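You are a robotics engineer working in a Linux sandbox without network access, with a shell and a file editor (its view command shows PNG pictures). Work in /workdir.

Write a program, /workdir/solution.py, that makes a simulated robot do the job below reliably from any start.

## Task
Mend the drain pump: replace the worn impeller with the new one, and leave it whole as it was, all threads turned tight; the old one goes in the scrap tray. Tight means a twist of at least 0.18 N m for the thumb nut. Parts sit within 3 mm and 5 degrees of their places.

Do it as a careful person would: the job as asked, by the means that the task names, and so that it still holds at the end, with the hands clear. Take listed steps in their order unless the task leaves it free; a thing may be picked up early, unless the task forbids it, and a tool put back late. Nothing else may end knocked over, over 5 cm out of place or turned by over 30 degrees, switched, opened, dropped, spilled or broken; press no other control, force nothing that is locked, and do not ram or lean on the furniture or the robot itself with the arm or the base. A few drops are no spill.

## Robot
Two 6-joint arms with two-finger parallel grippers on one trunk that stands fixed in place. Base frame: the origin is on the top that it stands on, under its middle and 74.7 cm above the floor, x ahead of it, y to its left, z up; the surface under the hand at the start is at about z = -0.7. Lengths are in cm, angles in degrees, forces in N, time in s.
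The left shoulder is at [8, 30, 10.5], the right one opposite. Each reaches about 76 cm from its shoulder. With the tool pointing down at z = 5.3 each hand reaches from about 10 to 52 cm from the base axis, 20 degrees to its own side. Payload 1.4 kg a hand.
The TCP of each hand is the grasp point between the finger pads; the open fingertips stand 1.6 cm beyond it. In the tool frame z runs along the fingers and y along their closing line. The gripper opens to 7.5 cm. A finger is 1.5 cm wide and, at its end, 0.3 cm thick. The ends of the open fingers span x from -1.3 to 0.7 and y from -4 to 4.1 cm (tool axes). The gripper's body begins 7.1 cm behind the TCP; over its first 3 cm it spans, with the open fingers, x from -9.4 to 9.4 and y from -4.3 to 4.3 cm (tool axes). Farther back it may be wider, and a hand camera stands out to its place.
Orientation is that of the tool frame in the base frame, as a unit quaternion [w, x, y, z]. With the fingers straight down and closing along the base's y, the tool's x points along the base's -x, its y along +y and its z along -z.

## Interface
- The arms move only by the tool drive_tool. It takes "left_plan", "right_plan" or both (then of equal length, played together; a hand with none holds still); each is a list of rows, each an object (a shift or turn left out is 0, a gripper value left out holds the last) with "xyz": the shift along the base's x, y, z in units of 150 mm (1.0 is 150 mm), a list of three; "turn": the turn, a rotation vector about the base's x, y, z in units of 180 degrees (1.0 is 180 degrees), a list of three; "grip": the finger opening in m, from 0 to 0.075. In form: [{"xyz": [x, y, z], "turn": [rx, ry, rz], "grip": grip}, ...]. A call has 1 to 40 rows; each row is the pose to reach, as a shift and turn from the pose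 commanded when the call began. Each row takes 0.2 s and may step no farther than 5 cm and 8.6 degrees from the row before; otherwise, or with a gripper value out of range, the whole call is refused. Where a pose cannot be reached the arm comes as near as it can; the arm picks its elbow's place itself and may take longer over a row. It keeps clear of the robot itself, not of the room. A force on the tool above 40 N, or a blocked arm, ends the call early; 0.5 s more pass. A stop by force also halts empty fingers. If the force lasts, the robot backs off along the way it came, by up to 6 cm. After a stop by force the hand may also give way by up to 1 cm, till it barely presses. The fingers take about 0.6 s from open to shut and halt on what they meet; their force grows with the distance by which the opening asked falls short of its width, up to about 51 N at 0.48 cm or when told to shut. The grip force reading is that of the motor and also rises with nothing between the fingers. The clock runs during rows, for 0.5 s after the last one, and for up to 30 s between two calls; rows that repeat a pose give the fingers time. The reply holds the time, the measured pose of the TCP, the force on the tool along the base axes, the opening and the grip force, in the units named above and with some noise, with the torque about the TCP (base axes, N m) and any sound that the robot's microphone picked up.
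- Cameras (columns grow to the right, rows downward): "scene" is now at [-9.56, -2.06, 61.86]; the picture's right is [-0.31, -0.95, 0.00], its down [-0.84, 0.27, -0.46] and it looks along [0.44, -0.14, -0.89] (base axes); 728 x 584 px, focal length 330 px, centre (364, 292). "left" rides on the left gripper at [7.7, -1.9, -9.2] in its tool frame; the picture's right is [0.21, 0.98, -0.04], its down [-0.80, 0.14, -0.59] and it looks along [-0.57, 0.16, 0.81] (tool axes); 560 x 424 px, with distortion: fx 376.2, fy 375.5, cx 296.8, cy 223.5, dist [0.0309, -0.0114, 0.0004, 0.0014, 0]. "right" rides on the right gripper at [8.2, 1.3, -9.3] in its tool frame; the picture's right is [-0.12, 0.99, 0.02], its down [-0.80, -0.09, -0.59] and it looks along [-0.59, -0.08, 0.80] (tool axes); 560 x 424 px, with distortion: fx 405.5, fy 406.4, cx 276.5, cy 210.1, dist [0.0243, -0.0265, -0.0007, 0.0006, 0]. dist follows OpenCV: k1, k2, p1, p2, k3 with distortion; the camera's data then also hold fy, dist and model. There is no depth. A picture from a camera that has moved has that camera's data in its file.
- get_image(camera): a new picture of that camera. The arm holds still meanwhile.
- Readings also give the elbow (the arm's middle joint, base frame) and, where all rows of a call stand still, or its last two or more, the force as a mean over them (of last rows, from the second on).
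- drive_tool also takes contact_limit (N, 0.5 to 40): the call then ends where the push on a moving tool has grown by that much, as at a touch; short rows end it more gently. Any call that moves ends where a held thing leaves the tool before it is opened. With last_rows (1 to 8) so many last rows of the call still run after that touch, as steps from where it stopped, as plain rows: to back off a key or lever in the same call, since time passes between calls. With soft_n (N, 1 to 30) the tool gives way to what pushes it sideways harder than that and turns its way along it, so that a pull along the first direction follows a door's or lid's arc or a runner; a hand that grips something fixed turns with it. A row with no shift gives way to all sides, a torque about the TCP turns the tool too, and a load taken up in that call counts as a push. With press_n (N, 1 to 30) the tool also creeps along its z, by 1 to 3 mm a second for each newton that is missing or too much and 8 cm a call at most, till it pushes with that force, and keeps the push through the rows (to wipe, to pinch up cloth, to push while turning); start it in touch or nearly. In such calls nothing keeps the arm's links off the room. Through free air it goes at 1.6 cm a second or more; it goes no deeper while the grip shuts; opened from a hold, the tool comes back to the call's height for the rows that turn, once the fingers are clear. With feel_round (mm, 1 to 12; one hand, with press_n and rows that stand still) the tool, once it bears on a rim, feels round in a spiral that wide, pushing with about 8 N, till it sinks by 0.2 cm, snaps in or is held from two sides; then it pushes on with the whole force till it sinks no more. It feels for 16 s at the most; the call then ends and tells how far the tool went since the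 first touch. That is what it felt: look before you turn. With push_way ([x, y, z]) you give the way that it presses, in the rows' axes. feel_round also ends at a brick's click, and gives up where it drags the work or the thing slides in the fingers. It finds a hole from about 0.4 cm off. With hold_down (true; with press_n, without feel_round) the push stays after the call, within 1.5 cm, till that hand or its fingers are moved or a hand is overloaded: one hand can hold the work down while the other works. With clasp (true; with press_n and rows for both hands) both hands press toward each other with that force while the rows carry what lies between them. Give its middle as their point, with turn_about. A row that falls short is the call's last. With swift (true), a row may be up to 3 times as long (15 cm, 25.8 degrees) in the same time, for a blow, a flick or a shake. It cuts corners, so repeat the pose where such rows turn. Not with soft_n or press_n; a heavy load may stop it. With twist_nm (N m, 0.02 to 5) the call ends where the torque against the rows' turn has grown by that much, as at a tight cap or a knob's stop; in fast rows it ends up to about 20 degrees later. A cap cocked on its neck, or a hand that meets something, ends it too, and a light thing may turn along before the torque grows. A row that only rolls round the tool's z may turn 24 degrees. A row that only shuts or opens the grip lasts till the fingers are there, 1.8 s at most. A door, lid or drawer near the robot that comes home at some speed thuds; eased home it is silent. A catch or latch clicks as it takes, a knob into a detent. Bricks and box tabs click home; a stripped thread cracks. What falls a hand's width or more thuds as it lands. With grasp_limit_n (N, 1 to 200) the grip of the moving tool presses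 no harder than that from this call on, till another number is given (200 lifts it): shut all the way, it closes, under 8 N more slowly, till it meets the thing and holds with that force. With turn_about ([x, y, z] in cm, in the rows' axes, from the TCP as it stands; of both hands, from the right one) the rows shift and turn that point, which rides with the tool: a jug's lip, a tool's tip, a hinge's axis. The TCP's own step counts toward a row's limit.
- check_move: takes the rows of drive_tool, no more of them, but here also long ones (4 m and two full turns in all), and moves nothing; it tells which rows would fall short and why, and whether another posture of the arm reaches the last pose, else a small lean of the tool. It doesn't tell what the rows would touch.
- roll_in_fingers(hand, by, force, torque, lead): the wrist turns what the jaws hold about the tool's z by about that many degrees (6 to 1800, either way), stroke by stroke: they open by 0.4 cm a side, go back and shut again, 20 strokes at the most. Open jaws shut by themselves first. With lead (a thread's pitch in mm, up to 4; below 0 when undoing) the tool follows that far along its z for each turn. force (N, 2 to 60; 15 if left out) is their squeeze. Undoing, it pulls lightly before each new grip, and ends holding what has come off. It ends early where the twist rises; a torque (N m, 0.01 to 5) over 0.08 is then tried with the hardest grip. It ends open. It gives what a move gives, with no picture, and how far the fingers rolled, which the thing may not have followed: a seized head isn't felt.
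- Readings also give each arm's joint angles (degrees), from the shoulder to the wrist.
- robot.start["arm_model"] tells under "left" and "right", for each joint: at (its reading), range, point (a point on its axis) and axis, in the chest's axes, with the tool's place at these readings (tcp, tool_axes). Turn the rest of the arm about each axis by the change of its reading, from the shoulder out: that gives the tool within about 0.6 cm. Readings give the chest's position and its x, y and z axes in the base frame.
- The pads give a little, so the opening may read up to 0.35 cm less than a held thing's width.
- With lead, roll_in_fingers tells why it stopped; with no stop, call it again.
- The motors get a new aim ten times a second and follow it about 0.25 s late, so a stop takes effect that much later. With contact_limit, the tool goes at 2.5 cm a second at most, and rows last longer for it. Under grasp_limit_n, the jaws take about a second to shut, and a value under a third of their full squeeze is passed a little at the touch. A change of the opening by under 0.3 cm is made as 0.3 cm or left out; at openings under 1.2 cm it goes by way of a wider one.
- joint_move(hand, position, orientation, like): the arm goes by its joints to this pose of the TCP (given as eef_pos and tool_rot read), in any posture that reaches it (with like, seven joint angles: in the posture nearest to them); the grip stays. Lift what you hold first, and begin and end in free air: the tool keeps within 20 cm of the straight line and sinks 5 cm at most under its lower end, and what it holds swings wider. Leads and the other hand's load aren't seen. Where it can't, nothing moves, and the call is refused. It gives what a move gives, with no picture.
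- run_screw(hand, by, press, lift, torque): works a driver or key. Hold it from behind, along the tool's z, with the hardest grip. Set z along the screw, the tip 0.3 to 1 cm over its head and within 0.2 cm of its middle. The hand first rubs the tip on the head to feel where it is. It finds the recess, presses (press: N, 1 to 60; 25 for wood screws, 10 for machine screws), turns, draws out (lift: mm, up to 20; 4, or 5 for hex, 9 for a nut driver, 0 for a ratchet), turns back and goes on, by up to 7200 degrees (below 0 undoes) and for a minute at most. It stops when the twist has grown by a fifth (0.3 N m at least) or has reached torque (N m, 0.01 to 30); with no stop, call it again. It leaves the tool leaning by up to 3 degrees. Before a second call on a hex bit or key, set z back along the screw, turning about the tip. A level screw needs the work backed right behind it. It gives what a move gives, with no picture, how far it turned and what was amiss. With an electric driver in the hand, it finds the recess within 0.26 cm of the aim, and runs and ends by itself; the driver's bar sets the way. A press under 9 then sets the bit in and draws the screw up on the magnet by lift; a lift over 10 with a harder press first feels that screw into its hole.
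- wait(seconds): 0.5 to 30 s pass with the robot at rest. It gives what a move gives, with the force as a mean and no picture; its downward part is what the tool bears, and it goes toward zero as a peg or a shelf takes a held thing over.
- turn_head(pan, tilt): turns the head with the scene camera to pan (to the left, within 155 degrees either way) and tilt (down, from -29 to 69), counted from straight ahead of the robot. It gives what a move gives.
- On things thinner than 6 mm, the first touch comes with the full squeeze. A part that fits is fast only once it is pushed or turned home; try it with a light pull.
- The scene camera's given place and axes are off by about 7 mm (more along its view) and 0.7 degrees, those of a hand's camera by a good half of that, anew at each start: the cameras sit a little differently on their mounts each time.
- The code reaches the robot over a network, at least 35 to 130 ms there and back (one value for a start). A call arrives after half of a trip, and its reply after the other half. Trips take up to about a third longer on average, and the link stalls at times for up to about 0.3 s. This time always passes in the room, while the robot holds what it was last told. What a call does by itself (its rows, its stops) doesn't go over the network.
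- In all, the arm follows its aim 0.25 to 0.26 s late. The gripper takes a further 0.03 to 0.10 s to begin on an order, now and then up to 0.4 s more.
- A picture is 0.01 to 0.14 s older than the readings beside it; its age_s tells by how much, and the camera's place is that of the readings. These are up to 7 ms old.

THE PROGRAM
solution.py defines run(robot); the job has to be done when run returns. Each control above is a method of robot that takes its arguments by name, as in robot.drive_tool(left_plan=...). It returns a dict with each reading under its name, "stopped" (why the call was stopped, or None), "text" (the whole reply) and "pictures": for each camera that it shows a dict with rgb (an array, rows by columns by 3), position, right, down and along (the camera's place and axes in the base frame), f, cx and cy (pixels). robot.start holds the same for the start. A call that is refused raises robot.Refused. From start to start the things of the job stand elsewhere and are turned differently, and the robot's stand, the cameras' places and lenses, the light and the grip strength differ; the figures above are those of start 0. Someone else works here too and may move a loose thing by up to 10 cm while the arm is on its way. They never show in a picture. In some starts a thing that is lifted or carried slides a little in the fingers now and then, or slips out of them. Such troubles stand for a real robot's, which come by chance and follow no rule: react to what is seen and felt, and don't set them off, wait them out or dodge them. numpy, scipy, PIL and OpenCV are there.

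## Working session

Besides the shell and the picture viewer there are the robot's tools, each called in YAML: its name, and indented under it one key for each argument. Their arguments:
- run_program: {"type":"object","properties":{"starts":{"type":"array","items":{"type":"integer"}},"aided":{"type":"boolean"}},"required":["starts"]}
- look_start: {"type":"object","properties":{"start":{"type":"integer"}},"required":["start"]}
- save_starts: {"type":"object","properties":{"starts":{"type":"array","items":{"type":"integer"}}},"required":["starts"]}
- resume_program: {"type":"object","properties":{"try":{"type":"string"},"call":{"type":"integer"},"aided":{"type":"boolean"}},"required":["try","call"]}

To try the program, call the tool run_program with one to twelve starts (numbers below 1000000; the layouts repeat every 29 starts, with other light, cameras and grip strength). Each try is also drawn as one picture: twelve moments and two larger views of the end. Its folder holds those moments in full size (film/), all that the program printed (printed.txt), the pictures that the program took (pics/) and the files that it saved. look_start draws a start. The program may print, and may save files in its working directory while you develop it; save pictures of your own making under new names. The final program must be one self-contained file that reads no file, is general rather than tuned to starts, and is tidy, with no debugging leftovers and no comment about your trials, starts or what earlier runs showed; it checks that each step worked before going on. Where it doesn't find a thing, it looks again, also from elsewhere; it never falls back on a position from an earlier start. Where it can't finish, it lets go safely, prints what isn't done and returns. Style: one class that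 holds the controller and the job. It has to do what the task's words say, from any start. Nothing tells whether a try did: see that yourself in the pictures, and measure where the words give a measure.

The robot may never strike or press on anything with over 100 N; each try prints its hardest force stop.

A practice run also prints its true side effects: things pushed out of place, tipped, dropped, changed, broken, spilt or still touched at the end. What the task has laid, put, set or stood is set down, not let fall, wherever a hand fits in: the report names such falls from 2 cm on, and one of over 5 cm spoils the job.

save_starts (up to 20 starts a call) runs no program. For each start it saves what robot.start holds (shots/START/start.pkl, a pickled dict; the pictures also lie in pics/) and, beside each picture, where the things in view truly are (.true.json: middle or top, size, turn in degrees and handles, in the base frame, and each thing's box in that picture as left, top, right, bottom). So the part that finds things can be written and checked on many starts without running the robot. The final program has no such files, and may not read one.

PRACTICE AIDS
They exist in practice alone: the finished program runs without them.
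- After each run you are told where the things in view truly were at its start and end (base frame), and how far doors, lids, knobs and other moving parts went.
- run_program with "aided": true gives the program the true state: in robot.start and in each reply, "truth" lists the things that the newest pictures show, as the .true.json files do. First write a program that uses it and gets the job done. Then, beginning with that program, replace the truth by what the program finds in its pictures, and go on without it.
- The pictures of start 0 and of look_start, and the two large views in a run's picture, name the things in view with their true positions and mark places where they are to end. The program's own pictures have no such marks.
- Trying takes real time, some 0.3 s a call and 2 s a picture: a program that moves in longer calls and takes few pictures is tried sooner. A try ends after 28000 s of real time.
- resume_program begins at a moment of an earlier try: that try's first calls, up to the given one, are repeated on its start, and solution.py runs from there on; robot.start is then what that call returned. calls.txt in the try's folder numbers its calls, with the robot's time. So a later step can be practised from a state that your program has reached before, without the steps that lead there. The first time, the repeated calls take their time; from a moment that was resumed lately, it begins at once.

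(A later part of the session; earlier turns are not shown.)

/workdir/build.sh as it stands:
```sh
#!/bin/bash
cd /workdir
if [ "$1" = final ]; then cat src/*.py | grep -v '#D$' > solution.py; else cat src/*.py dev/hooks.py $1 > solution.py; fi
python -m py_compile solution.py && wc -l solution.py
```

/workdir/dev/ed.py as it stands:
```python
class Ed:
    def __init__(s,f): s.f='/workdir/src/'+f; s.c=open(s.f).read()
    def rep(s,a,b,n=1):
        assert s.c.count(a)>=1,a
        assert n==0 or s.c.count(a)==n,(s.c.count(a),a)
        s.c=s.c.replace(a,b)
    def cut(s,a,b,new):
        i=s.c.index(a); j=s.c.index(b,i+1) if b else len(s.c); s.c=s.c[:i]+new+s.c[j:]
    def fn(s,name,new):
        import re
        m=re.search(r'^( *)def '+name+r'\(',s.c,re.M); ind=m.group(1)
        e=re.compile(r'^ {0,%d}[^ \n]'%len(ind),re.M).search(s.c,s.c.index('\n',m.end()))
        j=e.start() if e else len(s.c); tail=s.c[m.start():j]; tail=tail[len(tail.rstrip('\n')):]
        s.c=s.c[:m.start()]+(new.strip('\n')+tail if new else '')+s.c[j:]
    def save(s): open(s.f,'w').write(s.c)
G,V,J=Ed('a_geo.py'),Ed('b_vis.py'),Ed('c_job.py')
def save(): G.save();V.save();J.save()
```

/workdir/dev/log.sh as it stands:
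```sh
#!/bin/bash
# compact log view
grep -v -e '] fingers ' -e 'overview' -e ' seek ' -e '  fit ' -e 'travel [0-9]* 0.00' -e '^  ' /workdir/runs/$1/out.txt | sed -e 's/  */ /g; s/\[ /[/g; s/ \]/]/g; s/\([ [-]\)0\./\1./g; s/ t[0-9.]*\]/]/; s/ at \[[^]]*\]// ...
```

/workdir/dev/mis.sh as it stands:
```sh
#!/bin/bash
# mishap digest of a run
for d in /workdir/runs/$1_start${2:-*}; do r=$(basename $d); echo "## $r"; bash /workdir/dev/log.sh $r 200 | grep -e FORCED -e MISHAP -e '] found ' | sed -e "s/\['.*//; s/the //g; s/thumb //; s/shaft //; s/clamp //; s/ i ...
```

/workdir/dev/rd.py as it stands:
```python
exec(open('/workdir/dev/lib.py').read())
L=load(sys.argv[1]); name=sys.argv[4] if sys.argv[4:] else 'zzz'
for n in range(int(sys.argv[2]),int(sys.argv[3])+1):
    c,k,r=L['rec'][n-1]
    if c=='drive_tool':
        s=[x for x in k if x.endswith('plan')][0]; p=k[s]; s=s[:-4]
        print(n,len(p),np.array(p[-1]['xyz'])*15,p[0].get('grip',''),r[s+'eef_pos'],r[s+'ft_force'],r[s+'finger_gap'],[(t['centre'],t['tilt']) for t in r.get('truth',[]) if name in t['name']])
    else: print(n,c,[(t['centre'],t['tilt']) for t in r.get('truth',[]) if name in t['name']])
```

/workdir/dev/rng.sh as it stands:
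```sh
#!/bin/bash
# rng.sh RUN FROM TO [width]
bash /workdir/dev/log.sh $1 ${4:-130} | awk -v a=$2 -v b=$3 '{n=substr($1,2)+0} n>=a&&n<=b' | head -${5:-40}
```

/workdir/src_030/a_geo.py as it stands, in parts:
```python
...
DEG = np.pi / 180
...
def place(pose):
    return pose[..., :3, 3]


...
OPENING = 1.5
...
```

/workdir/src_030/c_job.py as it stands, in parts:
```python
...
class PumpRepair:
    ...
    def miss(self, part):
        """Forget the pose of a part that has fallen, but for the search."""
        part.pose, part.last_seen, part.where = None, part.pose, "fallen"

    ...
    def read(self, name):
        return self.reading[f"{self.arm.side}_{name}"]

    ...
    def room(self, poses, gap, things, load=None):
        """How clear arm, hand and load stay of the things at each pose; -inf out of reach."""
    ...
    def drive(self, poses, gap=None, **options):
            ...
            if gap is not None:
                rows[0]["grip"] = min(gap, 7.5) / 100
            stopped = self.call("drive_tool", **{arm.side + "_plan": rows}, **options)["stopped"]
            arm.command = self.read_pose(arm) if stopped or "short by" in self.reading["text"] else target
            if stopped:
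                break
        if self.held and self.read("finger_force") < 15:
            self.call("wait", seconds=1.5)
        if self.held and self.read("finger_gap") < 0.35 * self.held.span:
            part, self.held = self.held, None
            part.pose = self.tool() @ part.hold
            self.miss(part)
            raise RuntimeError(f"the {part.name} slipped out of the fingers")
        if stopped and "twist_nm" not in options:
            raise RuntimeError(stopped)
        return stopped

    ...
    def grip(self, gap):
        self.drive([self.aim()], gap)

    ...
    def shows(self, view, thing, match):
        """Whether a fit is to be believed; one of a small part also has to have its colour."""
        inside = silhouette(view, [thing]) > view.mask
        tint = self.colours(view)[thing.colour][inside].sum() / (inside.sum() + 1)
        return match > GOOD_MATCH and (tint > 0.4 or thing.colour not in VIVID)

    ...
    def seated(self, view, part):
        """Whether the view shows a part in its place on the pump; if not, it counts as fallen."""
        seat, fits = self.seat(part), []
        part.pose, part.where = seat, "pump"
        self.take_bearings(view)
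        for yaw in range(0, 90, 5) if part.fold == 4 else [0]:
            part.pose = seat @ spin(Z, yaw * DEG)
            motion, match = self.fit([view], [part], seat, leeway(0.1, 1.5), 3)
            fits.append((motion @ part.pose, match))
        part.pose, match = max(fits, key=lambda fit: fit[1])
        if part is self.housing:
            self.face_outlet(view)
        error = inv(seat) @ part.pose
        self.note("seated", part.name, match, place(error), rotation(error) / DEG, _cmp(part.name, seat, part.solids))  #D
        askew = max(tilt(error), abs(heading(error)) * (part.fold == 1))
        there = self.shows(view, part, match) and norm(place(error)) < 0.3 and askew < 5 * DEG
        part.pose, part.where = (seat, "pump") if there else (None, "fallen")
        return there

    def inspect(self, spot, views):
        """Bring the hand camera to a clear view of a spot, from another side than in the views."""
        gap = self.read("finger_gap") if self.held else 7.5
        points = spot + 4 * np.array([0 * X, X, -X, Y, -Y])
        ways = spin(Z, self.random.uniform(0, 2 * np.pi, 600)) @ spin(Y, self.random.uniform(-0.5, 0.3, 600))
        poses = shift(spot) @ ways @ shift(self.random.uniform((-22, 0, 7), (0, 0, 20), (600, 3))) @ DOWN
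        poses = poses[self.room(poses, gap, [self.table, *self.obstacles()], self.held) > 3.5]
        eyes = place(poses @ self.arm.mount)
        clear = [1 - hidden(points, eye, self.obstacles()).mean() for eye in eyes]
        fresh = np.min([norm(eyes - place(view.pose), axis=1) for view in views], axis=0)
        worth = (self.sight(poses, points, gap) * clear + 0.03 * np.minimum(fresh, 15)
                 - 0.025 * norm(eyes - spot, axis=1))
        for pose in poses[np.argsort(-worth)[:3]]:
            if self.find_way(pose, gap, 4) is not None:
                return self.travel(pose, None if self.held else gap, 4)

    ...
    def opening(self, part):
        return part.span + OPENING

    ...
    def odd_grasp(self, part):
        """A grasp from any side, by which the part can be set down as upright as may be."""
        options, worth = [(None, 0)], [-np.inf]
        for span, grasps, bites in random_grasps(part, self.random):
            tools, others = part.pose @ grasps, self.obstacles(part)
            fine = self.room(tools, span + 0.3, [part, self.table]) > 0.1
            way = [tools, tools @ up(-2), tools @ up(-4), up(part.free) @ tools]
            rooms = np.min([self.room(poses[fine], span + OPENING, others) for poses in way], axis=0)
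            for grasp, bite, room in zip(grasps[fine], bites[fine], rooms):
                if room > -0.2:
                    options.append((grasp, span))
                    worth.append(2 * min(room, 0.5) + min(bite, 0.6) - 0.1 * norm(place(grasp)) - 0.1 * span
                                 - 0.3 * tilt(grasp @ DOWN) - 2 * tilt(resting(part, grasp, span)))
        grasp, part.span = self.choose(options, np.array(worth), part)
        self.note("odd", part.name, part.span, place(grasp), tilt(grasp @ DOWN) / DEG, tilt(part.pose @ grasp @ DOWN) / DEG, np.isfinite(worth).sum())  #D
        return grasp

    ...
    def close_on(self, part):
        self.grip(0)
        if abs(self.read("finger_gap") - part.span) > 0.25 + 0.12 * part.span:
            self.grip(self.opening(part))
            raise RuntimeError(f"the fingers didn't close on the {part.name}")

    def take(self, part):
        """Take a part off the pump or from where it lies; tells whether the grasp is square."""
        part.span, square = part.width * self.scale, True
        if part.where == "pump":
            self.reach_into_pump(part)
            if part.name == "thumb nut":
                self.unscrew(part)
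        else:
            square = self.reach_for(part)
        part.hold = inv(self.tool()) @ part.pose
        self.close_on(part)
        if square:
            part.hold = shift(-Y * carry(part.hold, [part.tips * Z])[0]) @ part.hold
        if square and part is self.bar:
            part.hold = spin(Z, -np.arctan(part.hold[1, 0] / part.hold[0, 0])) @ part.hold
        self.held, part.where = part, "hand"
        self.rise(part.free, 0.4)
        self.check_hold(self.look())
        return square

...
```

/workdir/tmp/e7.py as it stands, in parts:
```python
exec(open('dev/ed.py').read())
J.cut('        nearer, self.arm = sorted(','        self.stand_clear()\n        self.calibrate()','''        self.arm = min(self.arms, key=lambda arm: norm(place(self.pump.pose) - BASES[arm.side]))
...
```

```bash
cd /workdir && cat > tmp/e.py <<'E'
exec(open('dev/ed.py').read())
J.rep('''        if self.held and self.read("finger_gap") < 0.35 * self.held.span:
''','''        if self.held and self.read("finger_gap") < self.held.least_gap:
''')
J.rep('''        self.held, part.where = part, "hand"
''','''        self.held, part.where = part, "hand"
        part.least_gap = (0.8 if square else 0.4) * self.read("finger_gap")
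''')
J.rep('''        if abs(self.read("finger_gap") - part.span) > 0.25 + 0.12 * part.span:
            self.grip(self.opening(part))
''','''        gap = self.read("finger_gap")
        if abs(gap - part.span) > 0.25 + 0.12 * part.span:
            if gap < 0.5 and part.where == "pump":
                self.miss(part)
''')
J.rep('''            rooms = np.min([self.room(poses[fine], span + OPENING, others) for poses in way], axis=0)
''','''            rooms = np.min([self.room(tools[fine], max(span - 0.6, 0), others),
                            *(self.room(poses[fine], span + OPENING, others) for poses in way)], axis=0)
''')
J.rep('''        there = self.shows(view, part, match) and norm(place(error)) < 0.3 and askew < 5 * DEG
''','''        there = self.shows(view, part, match - 0.08) and norm(place(error)) < 0.3 and askew < 5 * DEG
''')
save()
E
python3 tmp/e.py; grep -n "def hand_balls" -A22 src/a_geo.py; grep -n "def random_grasps" -A40 src/a_geo.py;  grep -n "def clearance" -A25 src/a_geo.py
```

```text
145:def hand_balls(gap):
146-    """Balls (x, y, z, radius) in the tool frame that fill fingers, wrist and camera."""
147-    balls = [(8.8, 1.2, -10.3, 2.6), (8.8, -1.2, -10.3, 2.6), (4, 0, -12, 2),
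148-             (-4.4, 0, -12, 4.2), (-4.4, 0, -16.6, 4.5)]
149-    balls += [(x, y, -8.4, 2) for x in (-7.8, -4.4, -1) for y in (-2.6, 2.6)]
150-    for height, sign in product((0.15, 0.8, 1.6, 2.7, 4, 5.5, 7), (1, -1)):
151-        radius = np.interp(height, (0, 2.7, 6.5), (0.15, 0.39, 1.2))
152-        far = np.interp(height, (0, 5.5, 7), (-0.65, -5.6, -9))
153-        balls += [(x, sign * (gap / 2 + radius), FINGERTIP - height, radius)
154-                  for x in np.linspace(far + radius, 0.51 - radius, 3)]
155-    return np.array(balls)
156-
157-
158-def carry_balls(pose, balls):
159-    centres = carry(pose, balls[:, :3])
160-    return np.concatenate([centres, np.broadcast_to(balls[:, 3:], centres[..., :1].shape)], -1)
161-
162-
163-def arm_balls(poses):
164-    """Balls that fill the upper arm (the first six), the forearm and the wrist."""
165-    upper = np.array([(0, 0, 0, 4.2)] + [(0, 0, z, 3) for z in (4, 7, 10, 14, 18)])
166-    fore = np.array([(0, 0, 0, 5.5), (5, 0, 5, 5), (11, 0, 6, 3.8), (17, 0, 6, 3.8), (24.5, 0, 6, 5.5)])
167-    wrist = np.array([(0, 0, 1, 4.2), (6.5, 0, 0, 5.2)])
337:def random_grasps(part, random, count=4000):
338-    """For each way to pinch a solid of the part: its width, tool poses, and how deep they bite."""
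339-    for solid, axis in product(part.solids, (1, 2)):
340-        span = 2 * solid.half[axis]
341-        thin = solid.half.min() < (0.05 if solid.round else 0.2)
342-        if thin or span > 5 or (solid.round and axis == 2):
343-            continue
344-        bites, sides, leans = random.uniform(size=(3, count))
345-        if solid.round:
346-            extent, sides = Z, spin(Z, 2 * np.pi * sides)
347-        else:
348-            extent, sides = 1 - SAME[axis, :3], spin(X, np.pi * (sides.round() + (axis - 1) / 2))
349-        spots = shift(random.uniform(-1, 1, (count, 3)) * extent * np.maximum(solid.half - 0.5, 0.1))
350-        yield span, solid.pose @ spots @ sides @ spin(Y, 2 * np.pi * leans) @ up(bites - FINGERTIP), bites
351-
352-
353-def resting(part, grasp, span):
354-    """The most upright pose on the floor of its frame that a hand can give a part by a grasp."""
355-    axis = np.cross(Z, grasp[:3, 2]) + 1e-9
356-    poses = spin(axis / norm(axis), np.linspace(0, tilt(grasp @ DOWN), 40))
357-    outline = np.vstack([corners(solid) for solid in part.solids])
358-    poses = up(-carry(poses, outline)[..., 2].min(1)) @ poses
359-    balls = carry_balls(poses @ grasp, hand_balls(span + OPENING))
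360-    clear = (balls[..., 2] - 1.3 * balls[..., 3]).min(1) > -0.1
361-    return next(iter(poses[clear & (tilt(poses @ grasp @ DOWN) < 80 * DEG)]), poses[-1])
362-
363-
253:def clearance(balls, things):
254-    """The least distance of each set of balls from the things; below 0 where they overlap."""
255-    least = np.full(balls.shape[:-2], np.inf)
256-    centres = balls[..., :3].reshape(-1, 3)
257-    for thing in things:
258-        for solid in thing.solids:
259-            x, y, z = np.abs(carry(inv(thing.pose @ solid.pose), centres)).T
260-            if solid.round:
261-                beyond = np.array([np.hypot(x, y) - solid.half[0], z - solid.half[2]])
262-            else:
263-                beyond = np.array([x, y, z]) - solid.half[:, None]
264-            distance = norm(np.maximum(beyond, 0), axis=0) + np.minimum(beyond.max(0), 0)
265-            distance = distance.reshape(balls.shape[:-1]) - balls[..., 3] - thing.margin
266-            least = np.minimum(least, distance.min(-1))
267-    return least
268-
269-
270-def hidden(points, eye, things):
271-    """Which points lie behind one of the things, seen from eye."""
272-    behind = np.zeros(len(points), bool)
273-    for thing in things:
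274-        for solid in thing.solids:
275-            half = solid.half - 0.03
276-            if half[2] < 0:
277-                continue
278-            frame = inv(thing.pose @ solid.pose)
```

```bash
cd /workdir && bash dev/mis.sh 030 154; bash dev/log.sh 030_start154 150 | grep 'worn' | tail -5; bash build.sh dev/x_lift.py
```

```text
## 030_start154
[25] found scrap tray table err [.52 -.47 .23] tilt .7/0;[68] FORCED nut rise 2.94;[84] found nut fallen err [.41 .24 .3] tilt 1.9/0;[240] FORCED new rise -3.73;[258] found new table err [.35 .18 .63] tilt 1.2/0;[303] FORCED clip ease_down .71;

[209] === STEP worn impeller scrap
[217] hold worn impeller .58 .58 [-.12 -. 3.37] [-.66 -.43] err [.38 .13 .3] yaw -96.8/-97.0 tilt 1.0/0
[221] hold worn impeller .74 .74 [-.12 . 3.37] [-.61 -.59] err [.58 -.25 .39] yaw 116.4/116.0 tilt .4/0
[224] down worn impeller [18.25 -42.45 .41] -.01
[227] follow worn impeller .78 [-.01 -.02 .03] err [.54 -.27 .4] yaw 116.4/116.0 tilt .3/0
1827 solution.py
```

run_program:
  starts: [174,175,176,177,178,179,180,181,182,183,184,185]
  aided: true

```text
start 174: the program ran to its end; ended at 2690 s after 599 calls; force stops 2, the hardest at 43 N; side effects: none; picture: runs/031_start174/film.png
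truly, at the start (base frame, cm): new impeller middle [18.8, 7.9, 0.5], turned -106.0 degrees; pump housing middle [17.3, -5.0, 8.1], turned -97.0 degrees; clamp bar middle [18.8, -5.2, 8.8], turned -97.0 degrees; thumb nut middle [19.4, -0.1, 9.6], turned 3.0 degrees; thumb nut middle [18.3, -10.2, 9.6], turned -112.0 degrees; scrap top [21.8, -32.7, -0.3], turned -82.0 degrees; scrap tray middle [21.8, -32.7, 0.8], turned -82.0 degrees; dust filter middle [35.2, -37.6, 0.2], turned -97.0 degrees; leaflet middle [44.2, -4.7, 13.6], turned -94.0 degrees; trim sleeve middle [-3.0, -38.2, 2.2], turned -97.0 degrees
truly, at the end (base frame, cm): new impeller middle [18.8, 7.9, 0.5], turned -106.0 degrees; pump housing middle [24.7, -51.0, 2.3], turned 161.0 degrees; clamp bar middle [24.2, -52.6, 3.1], turned 156.0 degrees; shaft clip middle [18.8, -5.2, 8.3], turned -97.0 degrees; thumb nut middle [9.0, 7.6, 0.2], turned 75.0 degrees; thumb nut middle [23.8, -19.3, 0.2], turned -106.0 degrees; worn impeller middle [18.8, -5.2, 6.4], turned -97.0 degrees; scrap top [21.8, -32.7, -0.3], turned -82.0 degrees; dust filter middle [35.2, -37.6, 0.2], turned -97.0 degrees; scrap tray middle [21.8, -32.7, 0.8], turned -82.0 degrees; leaflet middle [44.2, -4.7, 13.6], turned -94.0 degrees; trim sleeve middle [-3.0, -38.2, 2.2], turned -97.0 degrees
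Stopped because the clamp bar could not be put in its place. Not done:

start 175: the program ran to its end; ended at 843 s after 513 calls; force stops 0; side effects: none; picture: runs/031_start175/film.png
truly, at the start (base frame, cm): new impeller middle [10.9, -2.1, 0.2], turned 164.0 degrees; pump housing middle [19.7, -14.2, 7.6], turned -85.0 degrees; clamp bar middle [21.2, -14.1, 8.3], turned -85.0 degrees; thumb nut middle [20.8, -9.2, 9.1], turned 155.0 degrees; thumb nut middle [21.5, -19.0, 9.1], turned -115.0 degrees; scrap top [29.0, -37.8, -0.5], turned -91.0 degrees; scrap tray middle [29.0, -37.8, 0.6], turned -91.0 degrees; dust filter middle [48.7, -46.0, -0.1], turned -23.0 degrees; leaflet middle [48.1, -3.7, 13.3], turned -97.0 degrees; trim sleeve middle [4.3, -48.3, 2.0], turned -36.0 degrees
truly, at the end (base frame, cm): pump housing middle [19.6, -14.2, 7.6], turned -85.0 degrees; clamp bar middle [21.1, -14.1, 8.3], turned -86.0 degrees; thumb nut middle [20.8, -9.2, 9.0], turned -17.0 degrees; thumb nut middle [21.5, -19.0, 9.0], turned 30.0 degrees; worn impeller middle [28.9, -39.6, 0.6], turned 164.0 degrees; scrap top [29.0, -37.7, -0.5], turned -91.0 degrees; scrap tray middle [29.0, -37.7, 0.6], turned -91.0 degrees; trim sleeve middle [4.3, -48.3, 2.0], turned -36.0 degrees; dust filter middle [48.7, -46.0, -0.1], turned -23.0 degrees; leaflet middle [48.1, -3.7, 13.3], turned -97.0 degrees
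The pump is mended.

start 176: the program ran to its end; ended at 1323 s after 786 calls; force stops 0; side effects: none; picture: runs/031_start176/film.png
truly, at the start (base frame, cm): new impeller middle [0.8, 9.5, 1.3], turned -104.0 degrees; pump housing middle [12.9, -8.8, 9.2], turned -86.0 degrees; clamp bar middle [14.5, -8.7, 10.0], turned -86.0 degrees; thumb nut middle [14.2, -3.3, 10.9], turned -38.0 degrees; thumb nut middle [14.9, -14.1, 10.9], turned 92.0 degrees; scrap top [21.8, -36.3, 0.4], turned -90.0 degrees; dust filter middle [36.4, -38.4, 0.9], turned -103.0 degrees; scrap tray middle [21.8, -36.3, 1.5], turned -90.0 degrees; leaflet middle [39.0, -3.5, 12.8], turned -101.0 degrees; trim sleeve middle [-0.2, -42.0, 2.9], turned -100.0 degrees
truly, at the end (base frame, cm): pump housing middle [13.0, -8.8, 9.2], turned -86.0 degrees; clamp bar middle [14.6, -8.7, 10.0], turned -86.0 degrees; thumb nut middle [4.3, -10.4, 1.2], turned -97.0 degrees; thumb nut middle [16.2, 4.8, 1.0], turned -36.0 degrees; worn impeller middle [21.9, -38.4, 1.7], turned 133.0 degrees; scrap top [21.8, -36.3, 0.4], turned -90.0 degrees; scrap tray middle [21.8, -36.3, 1.5], turned -90.0 degrees; dust filter middle [36.4, -38.4, 0.9], turned -103.0 degrees; trim sleeve middle [-0.2, -42.0, 2.9], turned -100.0 degrees; leaflet middle [39.0, -3.5, 12.8], turned -101.0 degrees
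Stopped because the thumb nut could not be put in its place. Not done:

start 177: the program ran to its end; ended at 749 s after 466 calls; force stops 0; side effects: none; picture: runs/031_start177/film.png
truly, at the start (base frame, cm): new impeller middle [22.5, 37.2, 0.5], turned -124.0 degrees; pump housing middle [17.4, 14.7, 8.4], turned -88.0 degrees; clamp bar middle [19.0, 14.7, 9.2], turned -88.0 degrees; thumb nut middle [18.8, 20.1, 10.0], turned 112.0 degrees; thumb nut middle [19.2, 9.4, 10.0], turned 8.0 degrees; scrap top [25.6, -10.6, -0.3], turned -83.0 degrees; dust filter middle [38.7, -20.1, 0.1], turned -33.0 degrees; leaflet middle [48.6, 17.3, 13.4], turned -88.0 degrees; scrap tray middle [25.6, -10.6, 0.8], turned -83.0 degrees; trim sleeve middle [7.5, -13.4, 2.2], turned -78.0 degrees
truly, at the end (base frame, cm): pump housing middle [17.4, 14.7, 8.4], turned -89.0 degrees; clamp bar middle [18.9, 14.7, 9.2], turned -88.0 degrees; shaft clip middle [19.0, 14.7, 8.6], turned -103.0 degrees; thumb nut middle [18.8, 20.1, 10.0], turned -136.0 degrees; thumb nut middle [19.2, 9.4, 10.0], turned 12.0 degrees; worn impeller middle [25.4, -8.6, 0.9], turned -114.0 degrees; scrap top [25.6, -10.6, -0.3], turned -83.0 degrees; leaflet middle [48.6, 17.3, 13.4], turned -88.0 degrees; dust filter middle [38.7, -20.1, 0.1], turned -33.0 degrees; scrap tray middle [25.6, -10.6, 0.8], turned -83.0 degrees; trim sleeve middle [7.5, -13.4, 2.2], turned -78.0 degrees
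The pump is mended.

start 178: the program ran to its end; ended at 759 s after 462 calls; force stops 0; side effects: none; picture: runs/031_start178/film.png
truly, at the start (base frame, cm): new impeller middle [17.3, 5.3, 0.9], turned -124.0 degrees; pump housing middle [17.5, -10.6, 8.3], turned -83.0 degrees; clamp bar middle [19.0, -10.4, 9.0], turned -83.0 degrees; thumb nut middle [18.4, -5.5, 9.9], turned 158.0 degrees; thumb nut middle [19.6, -15.4, 9.8], turned -83.0 degrees; scrap top [27.9, -37.5, 0.1], turned -79.0 degrees; dust filter middle [48.2, -40.1, 0.6], turned -99.0 degrees; scrap tray middle [27.9, -37.5, 1.2], turned -79.0 degrees; leaflet middle [41.1, 1.1, 13.2], turned -100.0 degrees; trim sleeve middle [3.2, -45.5, 2.6], turned -109.0 degrees
truly, at the end (base frame, cm): pump housing middle [17.5, -10.6, 8.3], turned -83.0 degrees; clamp bar middle [18.9, -10.4, 9.0], turned -83.0 degrees; thumb nut middle [18.4, -5.5, 9.8], turned 93.0 degrees; thumb nut middle [19.6, -15.4, 9.8], turned -18.0 degrees; worn impeller middle [28.2, -39.4, 1.3], turned -140.0 degrees; scrap top [27.9, -37.5, 0.1], turned -79.0 degrees; scrap tray middle [27.9, -37.5, 1.2], turned -79.0 degrees; leaflet middle [41.1, 1.1, 13.2], turned -100.0 degrees; trim sleeve middle [3.2, -45.5, 2.6], turned -109.0 degrees; dust filter middle [48.2, -40.1, 0.6], turned -99.0 degrees
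The pump is mended.

start 179: the program ran to its end; ended at 742 s after 466 calls; force stops 0; side effects: none; picture: runs/031_start179/film.png
truly, at the start (base frame, cm): new impeller middle [30.3, -21.8, 0.5], turned -130.0 degrees; pump housing middle [27.7, -35.7, 7.9], turned -49.0 degrees; clamp bar middle [28.8, -34.7, 8.6], turned -49.0 degrees; thumb nut middle [25.6, -31.0, 9.3], turned -49.0 degrees; thumb nut middle [32.1, -38.4, 9.4], turned -155.0 degrees; scrap top [39.5, -45.2, -0.2], turned 38.0 degrees; scrap tray middle [39.5, -45.2, 0.9], turned 38.0 degrees; leaflet middle [47.1, -9.8, 12.8], turned -37.0 degrees; dust filter middle [72.9, -42.1, 0.2], turned 8.0 degrees; trim sleeve middle [42.1, -67.3, 2.3], turned -2.0 degrees
truly, at the end (base frame, cm): pump housing middle [27.7, -35.7, 7.9], turned -49.0 degrees; clamp bar middle [28.8, -34.8, 8.6], turned -49.0 degrees; thumb nut middle [25.6, -31.0, 9.3], turned -127.0 degrees; thumb nut middle [32.1, -38.4, 9.3], turned 132.0 degrees; worn impeller middle [41.1, -44.0, 0.9], turned -82.0 degrees; scrap tray middle [39.5, -45.2, 0.9], turned 38.0 degrees; leaflet middle [47.1, -9.8, 12.8], turned -37.0 degrees; trim sleeve middle [42.1, -67.3, 2.3], turned -2.0 degrees
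The pump is mended.

start 180: the program ran to its end; ended at 797 s after 499 calls; force stops 1, the hardest at 40 N; side effects: none; picture: runs/031_start180/film.png
truly, at the start (base frame, cm): new impeller middle [9.0, -11.3, 0.4], turned -160.0 degrees; pump housing middle [19.2, -11.0, 7.7], turned -79.0 degrees; clamp bar middle [20.6, -10.8, 8.4], turned -79.0 degrees; thumb nut middle [19.8, -6.0, 9.3], turned 51.0 degrees; thumb nut middle [21.5, -15.6, 9.3], turned -35.0 degrees; scrap top [30.9, -37.9, -0.3], turned -76.0 degrees; scrap tray middle [30.9, -37.9, 0.8], turned -76.0 degrees; dust filter middle [51.5, -35.5, 0.1], turned -58.0 degrees; leaflet middle [38.8, -1.2, 11.7], turned -64.0 degrees; trim sleeve middle [12.4, -44.6, 2.2], turned -100.0 degrees
truly, at the end (base frame, cm): pump housing middle [19.2, -11.0, 7.7], turned -80.0 degrees; clamp bar middle [20.6, -10.7, 8.4], turned -79.0 degrees; thumb nut middle [19.8, -6.0, 9.2], turned 0.0 degrees; thumb nut middle [21.5, -15.6, 9.2], turned -135.0 degrees; worn impeller middle [30.5, -36.1, 0.8], turned -90.0 degrees; scrap top [30.9, -37.9, -0.3], turned -76.0 degrees; scrap tray middle [30.9, -37.9, 0.8], turned -76.0 degrees; leaflet middle [38.8, -1.2, 11.7], turned -64.0 degrees; dust filter middle [51.5, -35.5, 0.1], turned -58.0 degrees
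The pump is mended.

start 181: the program ran to its end; ended at 851 s after 546 calls; force stops 0; side effects: none; picture: runs/031_start181/film.png
truly, at the start (base frame, cm): new impeller middle [26.9, 20.0, 0.4], turned 129.0 degrees; pump housing middle [15.6, 10.1, 7.7], turned -98.0 degrees; clamp bar middle [17.0, 9.9, 8.4], turned -98.0 degrees; thumb nut middle [17.7, 14.8, 9.3], turned -179.0 degrees; thumb nut middle [16.4, 5.1, 9.2], turned -98.0 degrees; scrap top [19.0, -15.2, -0.4], turned -92.0 degrees; dust filter middle [35.3, -27.9, 0.1], turned -50.0 degrees; leaflet middle [46.5, 15.9, 13.3], turned -96.0 degrees; scrap tray middle [19.0, -15.2, 0.7], turned -92.0 degrees
truly, at the end (base frame, cm): new impeller middle [17.1, 9.9, 6.1], turned -176.0 degrees; pump housing middle [15.5, 10.1, 7.7], turned -98.0 degrees; clamp bar middle [17.0, 10.0, 8.4], turned -98.0 degrees; shaft clip middle [17.0, 9.9, 7.9], turned -104.0 degrees; thumb nut middle [17.7, 14.8, 9.2], turned -71.0 degrees; thumb nut middle [16.4, 5.1, 9.2], turned 69.0 degrees; worn impeller middle [19.2, -13.7, 0.8], turned -122.0 degrees; scrap top [19.0, -15.2, -0.4], turned -92.0 degrees; dust filter middle [35.3, -27.9, 0.1], turned -50.0 degrees; leaflet middle [46.5, 15.9, 13.3], turned -96.0 degrees; scrap tray middle [19.0, -15.2, 0.7], turned -92.0 degrees; trim sleeve middle [-6.4, -21.6, 2.1], turned -132.0 degrees
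The pump is mended.

start 182: the program ran to its end; ended at 826 s after 484 calls; force stops 0; side effects: none; picture: runs/031_start182/film.png
truly, at the start (base frame, cm): new impeller middle [8.7, 0.0, 0.3], turned -6.0 degrees; pump housing middle [16.6, -14.8, 8.2], turned -89.0 degrees; clamp bar middle [18.2, -14.7, 9.0], turned -89.0 degrees; thumb nut middle [18.2, -9.4, 9.8], turned -6.0 degrees; thumb nut middle [18.3, -20.1, 9.8], turned 32.0 degrees; scrap top [25.1, -41.6, -0.5], turned -103.0 degrees; scrap tray middle [25.1, -41.6, 0.6], turned -103.0 degrees; dust filter middle [43.1, -49.6, 0.0], turned -22.0 degrees; leaflet middle [38.1, -9.4, 13.3], turned -88.0 degrees; trim sleeve middle [-1.5, -49.7, 2.0], turned -119.0 degrees
truly, at the end (base frame, cm): pump housing middle [16.6, -14.8, 8.2], turned -89.0 degrees; clamp bar middle [18.2, -14.8, 9.0], turned -90.0 degrees; thumb nut middle [18.2, -9.4, 9.8], turned 149.0 degrees; thumb nut middle [18.3, -20.1, 9.8], turned -161.0 degrees; worn impeller middle [24.7, -43.6, 0.7], turned 136.0 degrees; scrap top [25.1, -41.6, -0.5], turned -103.0 degrees; scrap tray middle [25.1, -41.6, 0.6], turned -103.0 degrees; leaflet middle [38.1, -9.4, 13.3], turned -88.0 degrees; dust filter middle [43.1, -49.6, 0.0], turned -22.0 degrees; trim sleeve middle [-1.5, -49.7, 2.0], turned -119.0 degrees
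The pump is mended.

start 183: the program ran to its end; ended at 808 s after 478 calls; force stops 0; side effects: none; picture: runs/031_start183/film.png
truly, at the start (base frame, cm): new impeller middle [11.1, 1.5, 0.9], turned 67.0 degrees; pump housing middle [13.4, -13.6, 8.9], turned -96.0 degrees; clamp bar middle [15.0, -13.8, 9.7], turned -96.0 degrees; thumb nut middle [15.7, -8.4, 10.6], turned -129.0 degrees; thumb nut middle [14.4, -19.2, 10.6], turned -147.0 degrees; dust filter middle [39.2, -49.8, 0.5], turned -65.0 degrees; leaflet middle [43.2, -7.2, 12.3], turned -114.0 degrees; scrap tray middle [17.7, -42.2, 1.2], turned -93.0 degrees
truly, at the end (base frame, cm): pump housing middle [13.4, -13.6, 8.9], turned -96.0 degrees; clamp bar middle [15.0, -13.7, 9.7], turned -97.0 degrees; thumb nut middle [15.7, -8.4, 10.5], turned -25.0 degrees; thumb nut middle [14.4, -19.2, 10.5], turned 9.0 degrees; worn impeller middle [17.6, -42.2, 1.3], turned 132.0 degrees; scrap tray middle [17.7, -42.2, 1.2], turned -93.0 degrees; dust filter middle [39.2, -49.8, 0.5], turned -65.0 degrees; leaflet middle [43.2, -7.2, 12.3], turned -114.0 degrees; trim sleeve middle [-8.1, -42.9, 2.6], turned -66.0 degrees
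The pump is mended.

start 184: the program ran to its end; ended at 921 s after 570 calls; force stops 0; side effects: none; picture: runs/031_start184/film.png
truly, at the start (base frame, cm): new impeller middle [30.7, -15.9, 0.8], turned -102.0 degrees; pump housing middle [21.4, -34.2, 8.4], turned -84.0 degrees; clamp bar middle [22.9, -34.1, 9.1], turned -84.0 degrees; thumb nut middle [22.4, -29.0, 9.9], turned -84.0 degrees; thumb nut middle [23.5, -39.1, 9.9], turned -152.0 degrees; scrap top [31.5, -58.4, 0.0], turned -90.0 degrees; trim sleeve middle [10.6, -64.3, 2.5], turned -101.0 degrees; scrap tray middle [31.5, -58.4, 1.1], turned -90.0 degrees; dust filter middle [54.8, -66.5, 0.5], turned -57.0 degrees
truly, at the end (base frame, cm): pump housing middle [21.4, -34.2, 8.4], turned -84.0 degrees; clamp bar middle [22.9, -34.0, 9.1], turned -84.0 degrees; shaft clip middle [22.9, -34.1, 8.6], turned -82.0 degrees; thumb nut middle [22.4, -29.0, 9.9], turned -57.0 degrees; thumb nut middle [23.5, -39.1, 9.9], turned -59.0 degrees; worn impeller middle [31.7, -60.4, 1.2], turned -165.0 degrees; scrap top [31.5, -58.4, 0.0], turned -90.0 degrees; leaflet middle [51.4, -26.8, 13.4], turned -72.0 degrees; scrap tray middle [31.5, -58.4, 1.1], turned -90.0 degrees; trim sleeve middle [10.6, -64.3, 2.5], turned -101.0 degrees
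The pump is mended.

start 185: the program ran to its end; ended at 820 s after 506 calls; force stops 0; side effects: none; picture: runs/031_start185/film.png
truly, at the start (base frame, cm): new impeller middle [36.9, 15.4, 0.7], turned -58.0 degrees; pump housing middle [19.7, 12.0, 8.3], turned -101.0 degrees; clamp bar middle [21.2, 11.7, 9.0], turned -101.0 degrees; thumb nut middle [22.2, 16.8, 9.9], turned 11.0 degrees; thumb nut middle [20.3, 6.7, 9.8], turned -101.0 degrees; scrap top [22.5, -14.0, -0.1], turned -97.0 degrees; dust filter middle [35.1, -28.3, 0.3], turned -71.0 degrees; leaflet middle [52.8, 7.8, 13.6], turned -100.0 degrees; scrap tray middle [22.5, -14.0, 1.0], turned -97.0 degrees; trim sleeve middle [2.6, -16.6, 2.4], turned -101.0 degrees
truly, at the end (base frame, cm): pump housing middle [19.6, 12.0, 8.3], turned -101.0 degrees; clamp bar middle [21.1, 11.7, 9.0], turned -101.0 degrees; thumb nut middle [22.2, 16.8, 9.8], turned -101.0 degrees; thumb nut middle [20.3, 6.7, 9.8], turned -85.0 degrees; worn impeller middle [22.8, -12.0, 1.1], turned -128.0 degrees; scrap top [22.5, -14.0, -0.1], turned -97.0 degrees; dust filter middle [35.1, -28.3, 0.3], turned -71.0 degrees; scrap tray middle [22.5, -14.0, 1.0], turned -97.0 degrees; trim sleeve middle [2.6, -16.6, 2.4], turned -101.0 degrees; leaflet middle [52.8, 7.8, 13.6], turned -100.0 degrees
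The pump is mended.
```

```bash
cd /workdir && bash dev/mis.sh 031 '*' 650; bash dev/rng.sh 031_start174 118 140 150 8
```

```text
## 031_start174
[109] FORCED nut rise 2.96;[122] stopped in row 9 (right hand): held thing tool; commanded pose is now measured one ;[187] FORCED bar rise .35;[196] FORCE 42 N ;[205] FORCE 43 N ;[268] bar is not to be seen ;[330] bar is not to be seen ;[394] bar is not to be seen ;[457] bar is not to be seen ;[519] bar is not to be seen ;[583] bar is not to be seen ;[585] drive_tool was refused: row 1 steps farther than a row can; nothing moved ;[587] drive_tool was refused: row 1 steps farther than a row can; nothing moved ;[589] drive_tool was refused: row 1 steps farther than a row can; nothing moved ;

## 031_start175
[24] found scrap tray table err [-.02 .9 .35] tilt .2/0;[63] FORCED nut rise 2.52;[193] FORCED housing rise 1.86;[266] FORCED new rise -4.86;[281] found new table err [-.41 .79 .4] tilt 1.0/0;

## 031_start176
[22] found scrap tray table err [.27 -.06 -.15] tilt .0/0;[111] FORCED nut rise 3.22;[129] found nut fallen err [.44 .49 -.11] tilt 119.0/90;[146] found nut fallen err [.74 .23 -.18] tilt 88.3/90;[160] found nut fallen err [.78 .24 -.23] tilt 88.1/90;[188] FORCED bar rise 1.77;[218] FORCED housing rise 3.13;[248] FORCED clip rise .05;[396] fingers didn't close on nut ;[406] found nut table err [.39 -.08 -.46] tilt .0/44;[415] found nut table err [.55 -.6 -.46] tilt .0/44;[422] found nut table err [.5 -.62 -.46] tilt .0/44;[429] found nut table err [.4 -.16 -.46] tilt .0/44;[441] found nut table err [.39 -.15 -.46] tilt .0/44;[443] nut is not 

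## 031_start177
[295] FORCED bar ease_down 2.91;

## 031_start178
[168] FORCED clip rise 1.69;

## 031_start179
[27] found scrap tray table err [.14 1.08 .21] tilt .1/0;[219] FORCED new ease_down 2.97;

## 031_start180
[57] FORCED nut rise 2.79;[171] FORCED bar rise .44;[241] FORCED worn rise 1.96;[307] FORCED clip ease_down .73;

## 031_start181
[109] FORCED nut rise 3.22;[125] stopped in row 8 (left hand): held thing tool; commanded pose is now measured one ;[219] FORCED clip rise 2.49;[249] FORCED worn rise 1.44;[278] found new table err [.14 .11 .27] tilt .0/0;[319] FORCED clip ease_down .68;

## 031_start182
[25] found scrap tray table err [.28 -.12 .23] tilt .0/0;[63] FORCED nut rise 2.72;[208] FORCED clip rise -.03;[289] FORCED clip ease_down .67;

## 031_start183
[22] found scrap tray table err [.52 -.08 .46] tilt .2/0;[135] FORCED bar rise 3.02;[164] FORCED housing rise 3.56;[210] FORCED worn rise 2.55;[275] FORCED clip ease_down .78;

## 031_start184
[27] found scrap tray table err [.42 -.31 .4] tilt .2/0;[113] FORCED nut rise 2.09;[126] stopped in row 9 (right hand): held thing tool; commanded pose is now measured one ;[136] stopped in row 8 (right hand): held thing tool; commanded pose is now measured one ;[146] stopped in row 9 (right hand): held thing tool; commanded pose is now measured one ;[156] stopped in row 7 (right hand): held thing tool; commanded pose is now measured one ;[166] stopped in row 8 (right hand): held thing tool; commanded pose is now measured one ;[176] stopped in row 9 (right hand): held thing tool; commanded pose is now measured one ;[188] stopped in row 8 (rig

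## 031_start185
[60] FORCED nut rise 2.38;[75] found nut fallen err [.12 -.29 .2] tilt 1.7/0;[173] FORCED housing rise 3.37;[242] FORCED new rise -3.13;[257] found new table err [.17 -.26 .11] tilt .6/0;[364] found nut table err [.17 .13 .21] tilt .0/0;

[119] stroke 240
[122] !! drive_tool ['stopped in row 9 (right hand): the held thing the tool; the commanded pose is now the measured one']
[122] MISHAP stopped in row 9 (right hand): the held thing the tool; the commanded pose is now the measured one ['take', 'unscrew', 'swing', '_d', 'dr
[131] stroke 240
```

```bash
cd /workdir && bash dev/rng.sh 031_start184 113 140 130 20; python3 dev/rd.py 031_start184 113 128 thumb | cut -c1-190; echo; bash dev/rng.sh 031_start176 160 178 130 20;  bash dev/rng.sh 031_start176 385 410 130 20 | grep -v seek
```

```text
[113] FORCED thumb nut rise 2.09
[115] MISHAP the thumb nut slipped out of the fingers ['take', 'rise', '_d', 'drive'] [22.61 -29.32 15.13]
[119] seated thumb nut .78 [-.1 -.03 .21] [.81 -1.72 .01] err [.22 -.19 -.27] yaw -83.8/-139.0 tilt .0/0
[123] stroke 256
[126] !! drive_tool ['stopped in row 9 (right hand): the held thing the tool; the commanded pose is now the measured one']
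[126] MISHAP stopped in row 9 (right hand): the held thing the tool; the commanded pose is now the measured one ['take', 'unscrew'
[133] stroke 256
[136] !! drive_tool ['stopped in row 8 (right hand): the held thing the tool; the commanded pose is now the measured one']
[136] MISHAP stopped in row 8 (right hand): the held thing the tool; the commanded pose is now the measured one ['take', 'unscrew'
113 2 [ 0.   -0.01  0.74]  [22.4, -29.13, 13.46] [-0.1, 0.7, -0.8] 2.31 [([22.3, -29.0, 11.8], 0), ([35.9, -36.8, 0.6], 0)]
114 2 [ 0.   -0.01  0.37] 0.0281 [22.44, -29.16, 13.84] [-0.6, 0.2, -0.5] 2.82 [([22.4, -29.0, 10.4], 0), ([35.9, -36.8, 0.6], 0)]
115 5 [-0.03 -0.01  1.56] 0.0 [22.36, -29.09, 15.26] [0.0, 0.1, -0.7] 0.0 [([22.4, -29.0, 10.4], 0), ([35.9, -36.8, 0.6], 0)]
116 1 [ 0. -0. -0.] 0.039252544565124864 [22.4, -29.04, 15.41] [-0.1, -1.1, -1.0] 3.89 [([22.4, -29.0, 10.4], 0), ([35.9, -36.8, 0.6], 0)]
117 1 [-0.  0. -0.]  [22.4, -29.04, 15.41] [-0.7, -1.1, -0.3] 3.89 [([22.4, -29.0, 10.4], 0), ([35.9, -36.8, 0.6], 0)]
118 get_image [([22.4, -29.0, 10.4], 0), ([35.9, -36.8, 0.6], 0)]
119 get_image [([22.4, -29.0, 10.4], 0)]
120 20 [-0.03  0.02 -1.85] 0.039252544565124864 [22.2, -29.1, 13.69] [-0.4, 0.8, 1.0] 3.89 [([22.4, -29.0, 10.4], 0)]
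121 get_image [([22.4, -29.0, 10.4], 0), ([35.9, -36.8, 0.6], 0)]
122 3 [ 0.07 -0.04 -2.54]  [22.35, -29.09, 11.17] [-1.5, 0.3, -1.0] 3.89 [([22.4, -29.0, 10.4], 0), ([35.9, -36.8, 0.6], 0)]
123 get_image [([22.4, -29.0, 10.4], 0), ([35.9, -36.8, 0.6], 0)]
124 7 [ 0.19 -0.18  0.28] 0.03425254456512486 [22.75, -29.32, 11.45] [0.8, -1.9, 0.5] 3.41 [([22.4, -29.0, 10.4], 0), ([35.9, -36.8, 0.6], 0)]
125 1 [ 0. -0. -0.] 0.0 [22.6, -29.28, 11.44] [0.6, 0.2, 1.6] 2.29 [([22.4, -29.0, 10.4], 0), ([35.9, -36.8, 0.6], 0)]
126 14 [-0.14  0.21 -0.01]  [24.21, -29.18, 11.24] [1.7, 1.0, 1.4] 0.0 [([22.4, -29.0, 10.4], 0), ([35.9, -36.8, 0.6], 0)]
127 1 [ 0. -0. -0.] 0.039252544565124864 [24.4, -28.64, 11.26] [0.0, 1.4, 1.8] 3.87 [([22.4, -29.0, 10.4], 0), ([35.9, -36.8, 0.6], 0)]
128 5 [-0.   -0.05  3.08]  [24.07, -29.03, 14.18] [-0.1, 0.0, -1.2] 3.89 [([22.4, -29.0, 10.4], 0), ([35.9, -36.8, 0.6], 0)]

[160] seated thumb nut .23 [-.02 .17 .1] [-.23 -.23 .] err [-5.13 -.82 7.58] yaw -86.3/103.0 tilt .0/90
[160] inspect thumb nut [20.28 -1.6 2.65] 1.47 4
[160] fallen thumb nut 4 148.18 .80 .41 err [.78 .24 -.23] yaw -73.7/103.0 tilt 88.1/90
[160] found thumb nut fallen err [.78 .24 -.23] yaw -73.7/103.0 tilt 88.1/90
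[160] odd thumb nut 2.53 [.62 .99 1.74] 67.01 22.66 47
[162] follow thumb nut .81 [.11 -.06 -.01] err [.89 .18 -.25] yaw -73.8/103.0 tilt 88.4/90
[166] follow thumb nut .77 [.03 -.01 .04] err [.92 .17 -.22] yaw -74.5/103.0 tilt 89.0/90
[169] hold thumb nut .90 .89 [-1.22 -.02 1.63] [52.96 .02] err [.96 .19 -.26] yaw -73.9/104.0 tilt 88.7/90
[171] spot thumb nut 1500 [4.5 -10.] 1.54 20.06 27.72 39.85
[174] hold thumb nut .81 .88 [-1.23 -.05 1.6] [53.43 .17] err [.65 -.07 -.33] yaw 137.5/-86.0 tilt 28.3/28
[178] down thumb nut [4.52 -9.96 -.] -.15
[385] ease clamp bar .04 .12 [-.09 .03 .] [-.2, 1.6, 1.3]
[386] ease clamp bar -.50 .12 [-.11 .04 -.02] [.3, 2.1, 6.2]
[389] seated clamp bar .90 [.03 .01 .09] [.63 -.36 .39] err [.61 .26 -.16] yaw -86.3/-86.0 tilt .0/0
[389] === STEP thumb nut mount
[392] follow thumb nut .75 [-.1 .22 -.12] err [.53 .11 -.26] yaw 133.9/-87.0 tilt .1/0
[395] follow thumb nut .75 [-.03 -.01 -.02] err [.51 .1 -.28] yaw 134.0/-87.0 tilt .2/0
[396] MISHAP the fingers didn't close on the thumb nut ['take', 'close_on'] [4.09 -9.63 3.28]
[401] follow thumb nut .37 [.95 -.38 .08] err [.75 .12 -.5] yaw 133.1/-97.0 tilt .0/44
[403] inspect thumb nut [5. -10. .65] .70 1
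[406] found thumb nut table err [.39 -.08 -.46] yaw -.0/-97.0 tilt .0/44
[406] odd thumb nut 2.53 [-.14 -.15 2.04] 12.58 12.59 35
[409] follow thumb nut .33 [.42 .18 .04] err [.82 .1 -.42] yaw -.3/-97.0 tilt .1/44
```

```bash
cd /workdir && bash dev/rng.sh 031_start174 186 210 130 20; python3 dev/rd.py 031_start174 186 197 clamp | cut -c1-190; sed -n 583,587p runs/031_start174/calls.txt | cut -c1-200; python3 dev/rd.py 031_start174 578 586 | cut -c1-190; bash dev/rng.sh 031_start174 575 590 250 20 | grep -e '!!' -e MISHAP
```

```text
[187] FORCED clamp bar rise .35
[190] hold clamp bar .18 .41 [-.25 -. 1.97] [. .11] err [.2 .19 1.2] yaw -96.3/-97.0 tilt .6/4
[191] spot clamp bar 1500 [16.5 -49.] 3.21 21.71 .00 .11
[193] hold clamp bar .19 .34 [-.25 -. 1.97] [. .11] err [-.17 -.25 1.05] yaw 119.7/119.0 tilt .6/5
[195] !! drive_tool ['stopped in row 1 (right hand): the force on the tool passed its limit at 42 N (the readings are from after t
[196] MISHAP stopped in row 1 (right hand): the force on the tool passed its limit at 42 N (the readings are from after the stop);
[199] spot clamp bar 1500 [19.5 -50.5] 3.27 24.55 .00 .11
[202] hold clamp bar .31 .64 [-.81 .25 2.68] [.84 -2.21] err [.3 -.03 .29] yaw 119.9/120.0 tilt .9/0
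[204] MISHAP the clamp bar slipped out of the fingers ['back_off', 'lay_down', 'set_down', 'glide', '_d', 'drive'] [18.1 -49.66 5.
[205] !! drive_tool ['stopped in row 1 (right hand): the force on the tool passed its limit at 43 N (the readings are from after t
[205] MISHAP stopped in row 1 (right hand): the force on the tool passed its limit at 43 N (the readings are from after the stop);
[209] seated clamp bar .00 [-. . .] [. . .] err [-.53 44.77 5.69] yaw -96.2/120.0 tilt .0/6
[209] inspect clamp bar [22.5 -46. .41] 1.16 1
186 1 [-0. -0. -0.] 0.0 [19.12, -5.07, 10.4] [-0.5, 0.3, 0.9] 4.06 [([18.8, -5.2, 8.8], 0)]
187 2 [ 0.01 -0.01  0.76]  [19.13, -5.07, 10.74] [-0.9, 0.2, -1.3] 4.06 [([18.9, -5.1, 9.1], 0)]
188 2 [ 0.01 -0.    0.38] 0.045599999999999995 [19.11, -5.07, 11.16] [-1.4, -0.2, -0.8] 4.56 [([18.9, -5.1, 8.8], 0)]
189 8 [ 0.05 -0.02  2.66] 0.0 [19.4, -4.96, 13.7] [-0.4, -1.5, -1.7] 3.25 [([18.9, -5.0, 11.2], 4)]
190 get_image [([18.9, -5.0, 11.2], 4)]
191 get_image [([18.9, -5.0, 11.2], 4)]
192 25 [ -3.56 -44.18  -9.38]  [15.81, -49.42, 5.89] [2.8, 0.3, 8.3] 3.25 [([16.7, -49.2, 3.5], 5)]
193 get_image [([16.7, -49.2, 3.5], 5)]
194 6 [-0.1   0.4  -3.74]  [15.83, -49.16, 5.15] [0.9, -0.2, 36.3] 3.28 [([16.9, -49.2, 3.3], 6)]
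195 1 [-0.01 -0.01 -0.35]  [15.7, -48.83, 5.64] [0.6, 1.1, 2.2] 4.27 [([16.8, -49.2, 3.1], 0)]
196 wait [([16.8, -49.2, 3.1], 0)]
197 1 [0.   0.   0.14]  [15.77, -48.83, 5.55] [-0.6, 0.3, 1.3] 3.28 [([16.8, -49.2, 3.1], 0)]
583 2682.9 s drive_tool
584 2683.9 s drive_tool
585 2684.8 s drive_tool
586 2685.6 s drive_tool
587 2686.4 s drive_tool
578 get_image []
579 get_image []
580 31 [-7.83 36.25 10.29] 0.075 [18.96, -7.85, 17.78] [0.8, -0.6, -0.2] 7.5 []
581 get_image []
582 get_image []
583 20 [  9.04 -53.06  -4.83] 0.075 [27.86, -60.51, 12.91] [-2.9, 2.6, -1.5] 7.5 []
584 1 [-0. -0.  0.] 0.05606631890213788 [27.84, -60.63, 12.96] [0.5, 1.0, -0.2] 5.6 []
585 1 [ 0. -0.  0.] 0.05606631890213788 [27.84, -60.63, 12.96] [-0.2, 0.8, -1.1] 5.6 []
586 1 [ 0. -0.  0.] 0.05606631890213788 [27.84, -60.63, 12.96] [-1.5, 0.2, -1.0] 5.6 []
[583] MISHAP the clamp bar is not to be seen ['find', 'search'] [27.81 -60.49 12.79]
[585] MISHAP drive_tool was refused: row 1 steps farther than a row can; nothing moved ['back_off', 'rise', '_d', 'drive', '_c', 'call'] [27.79 -60.61 12.84]
[587] MISHAP drive_tool was refused: row 1 steps farther than a row can; nothing moved ['back_off', 'rise', '_d', 'drive', '_c', 'call'] [27.79 -60.61 12.84]
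[589] MISHAP drive_tool was refused: row 1 steps farther than a row can; nothing moved ['back_off', 'rise', '_d', 'drive', '_c', 'call'] [27.79 -60.61 12.84]
```

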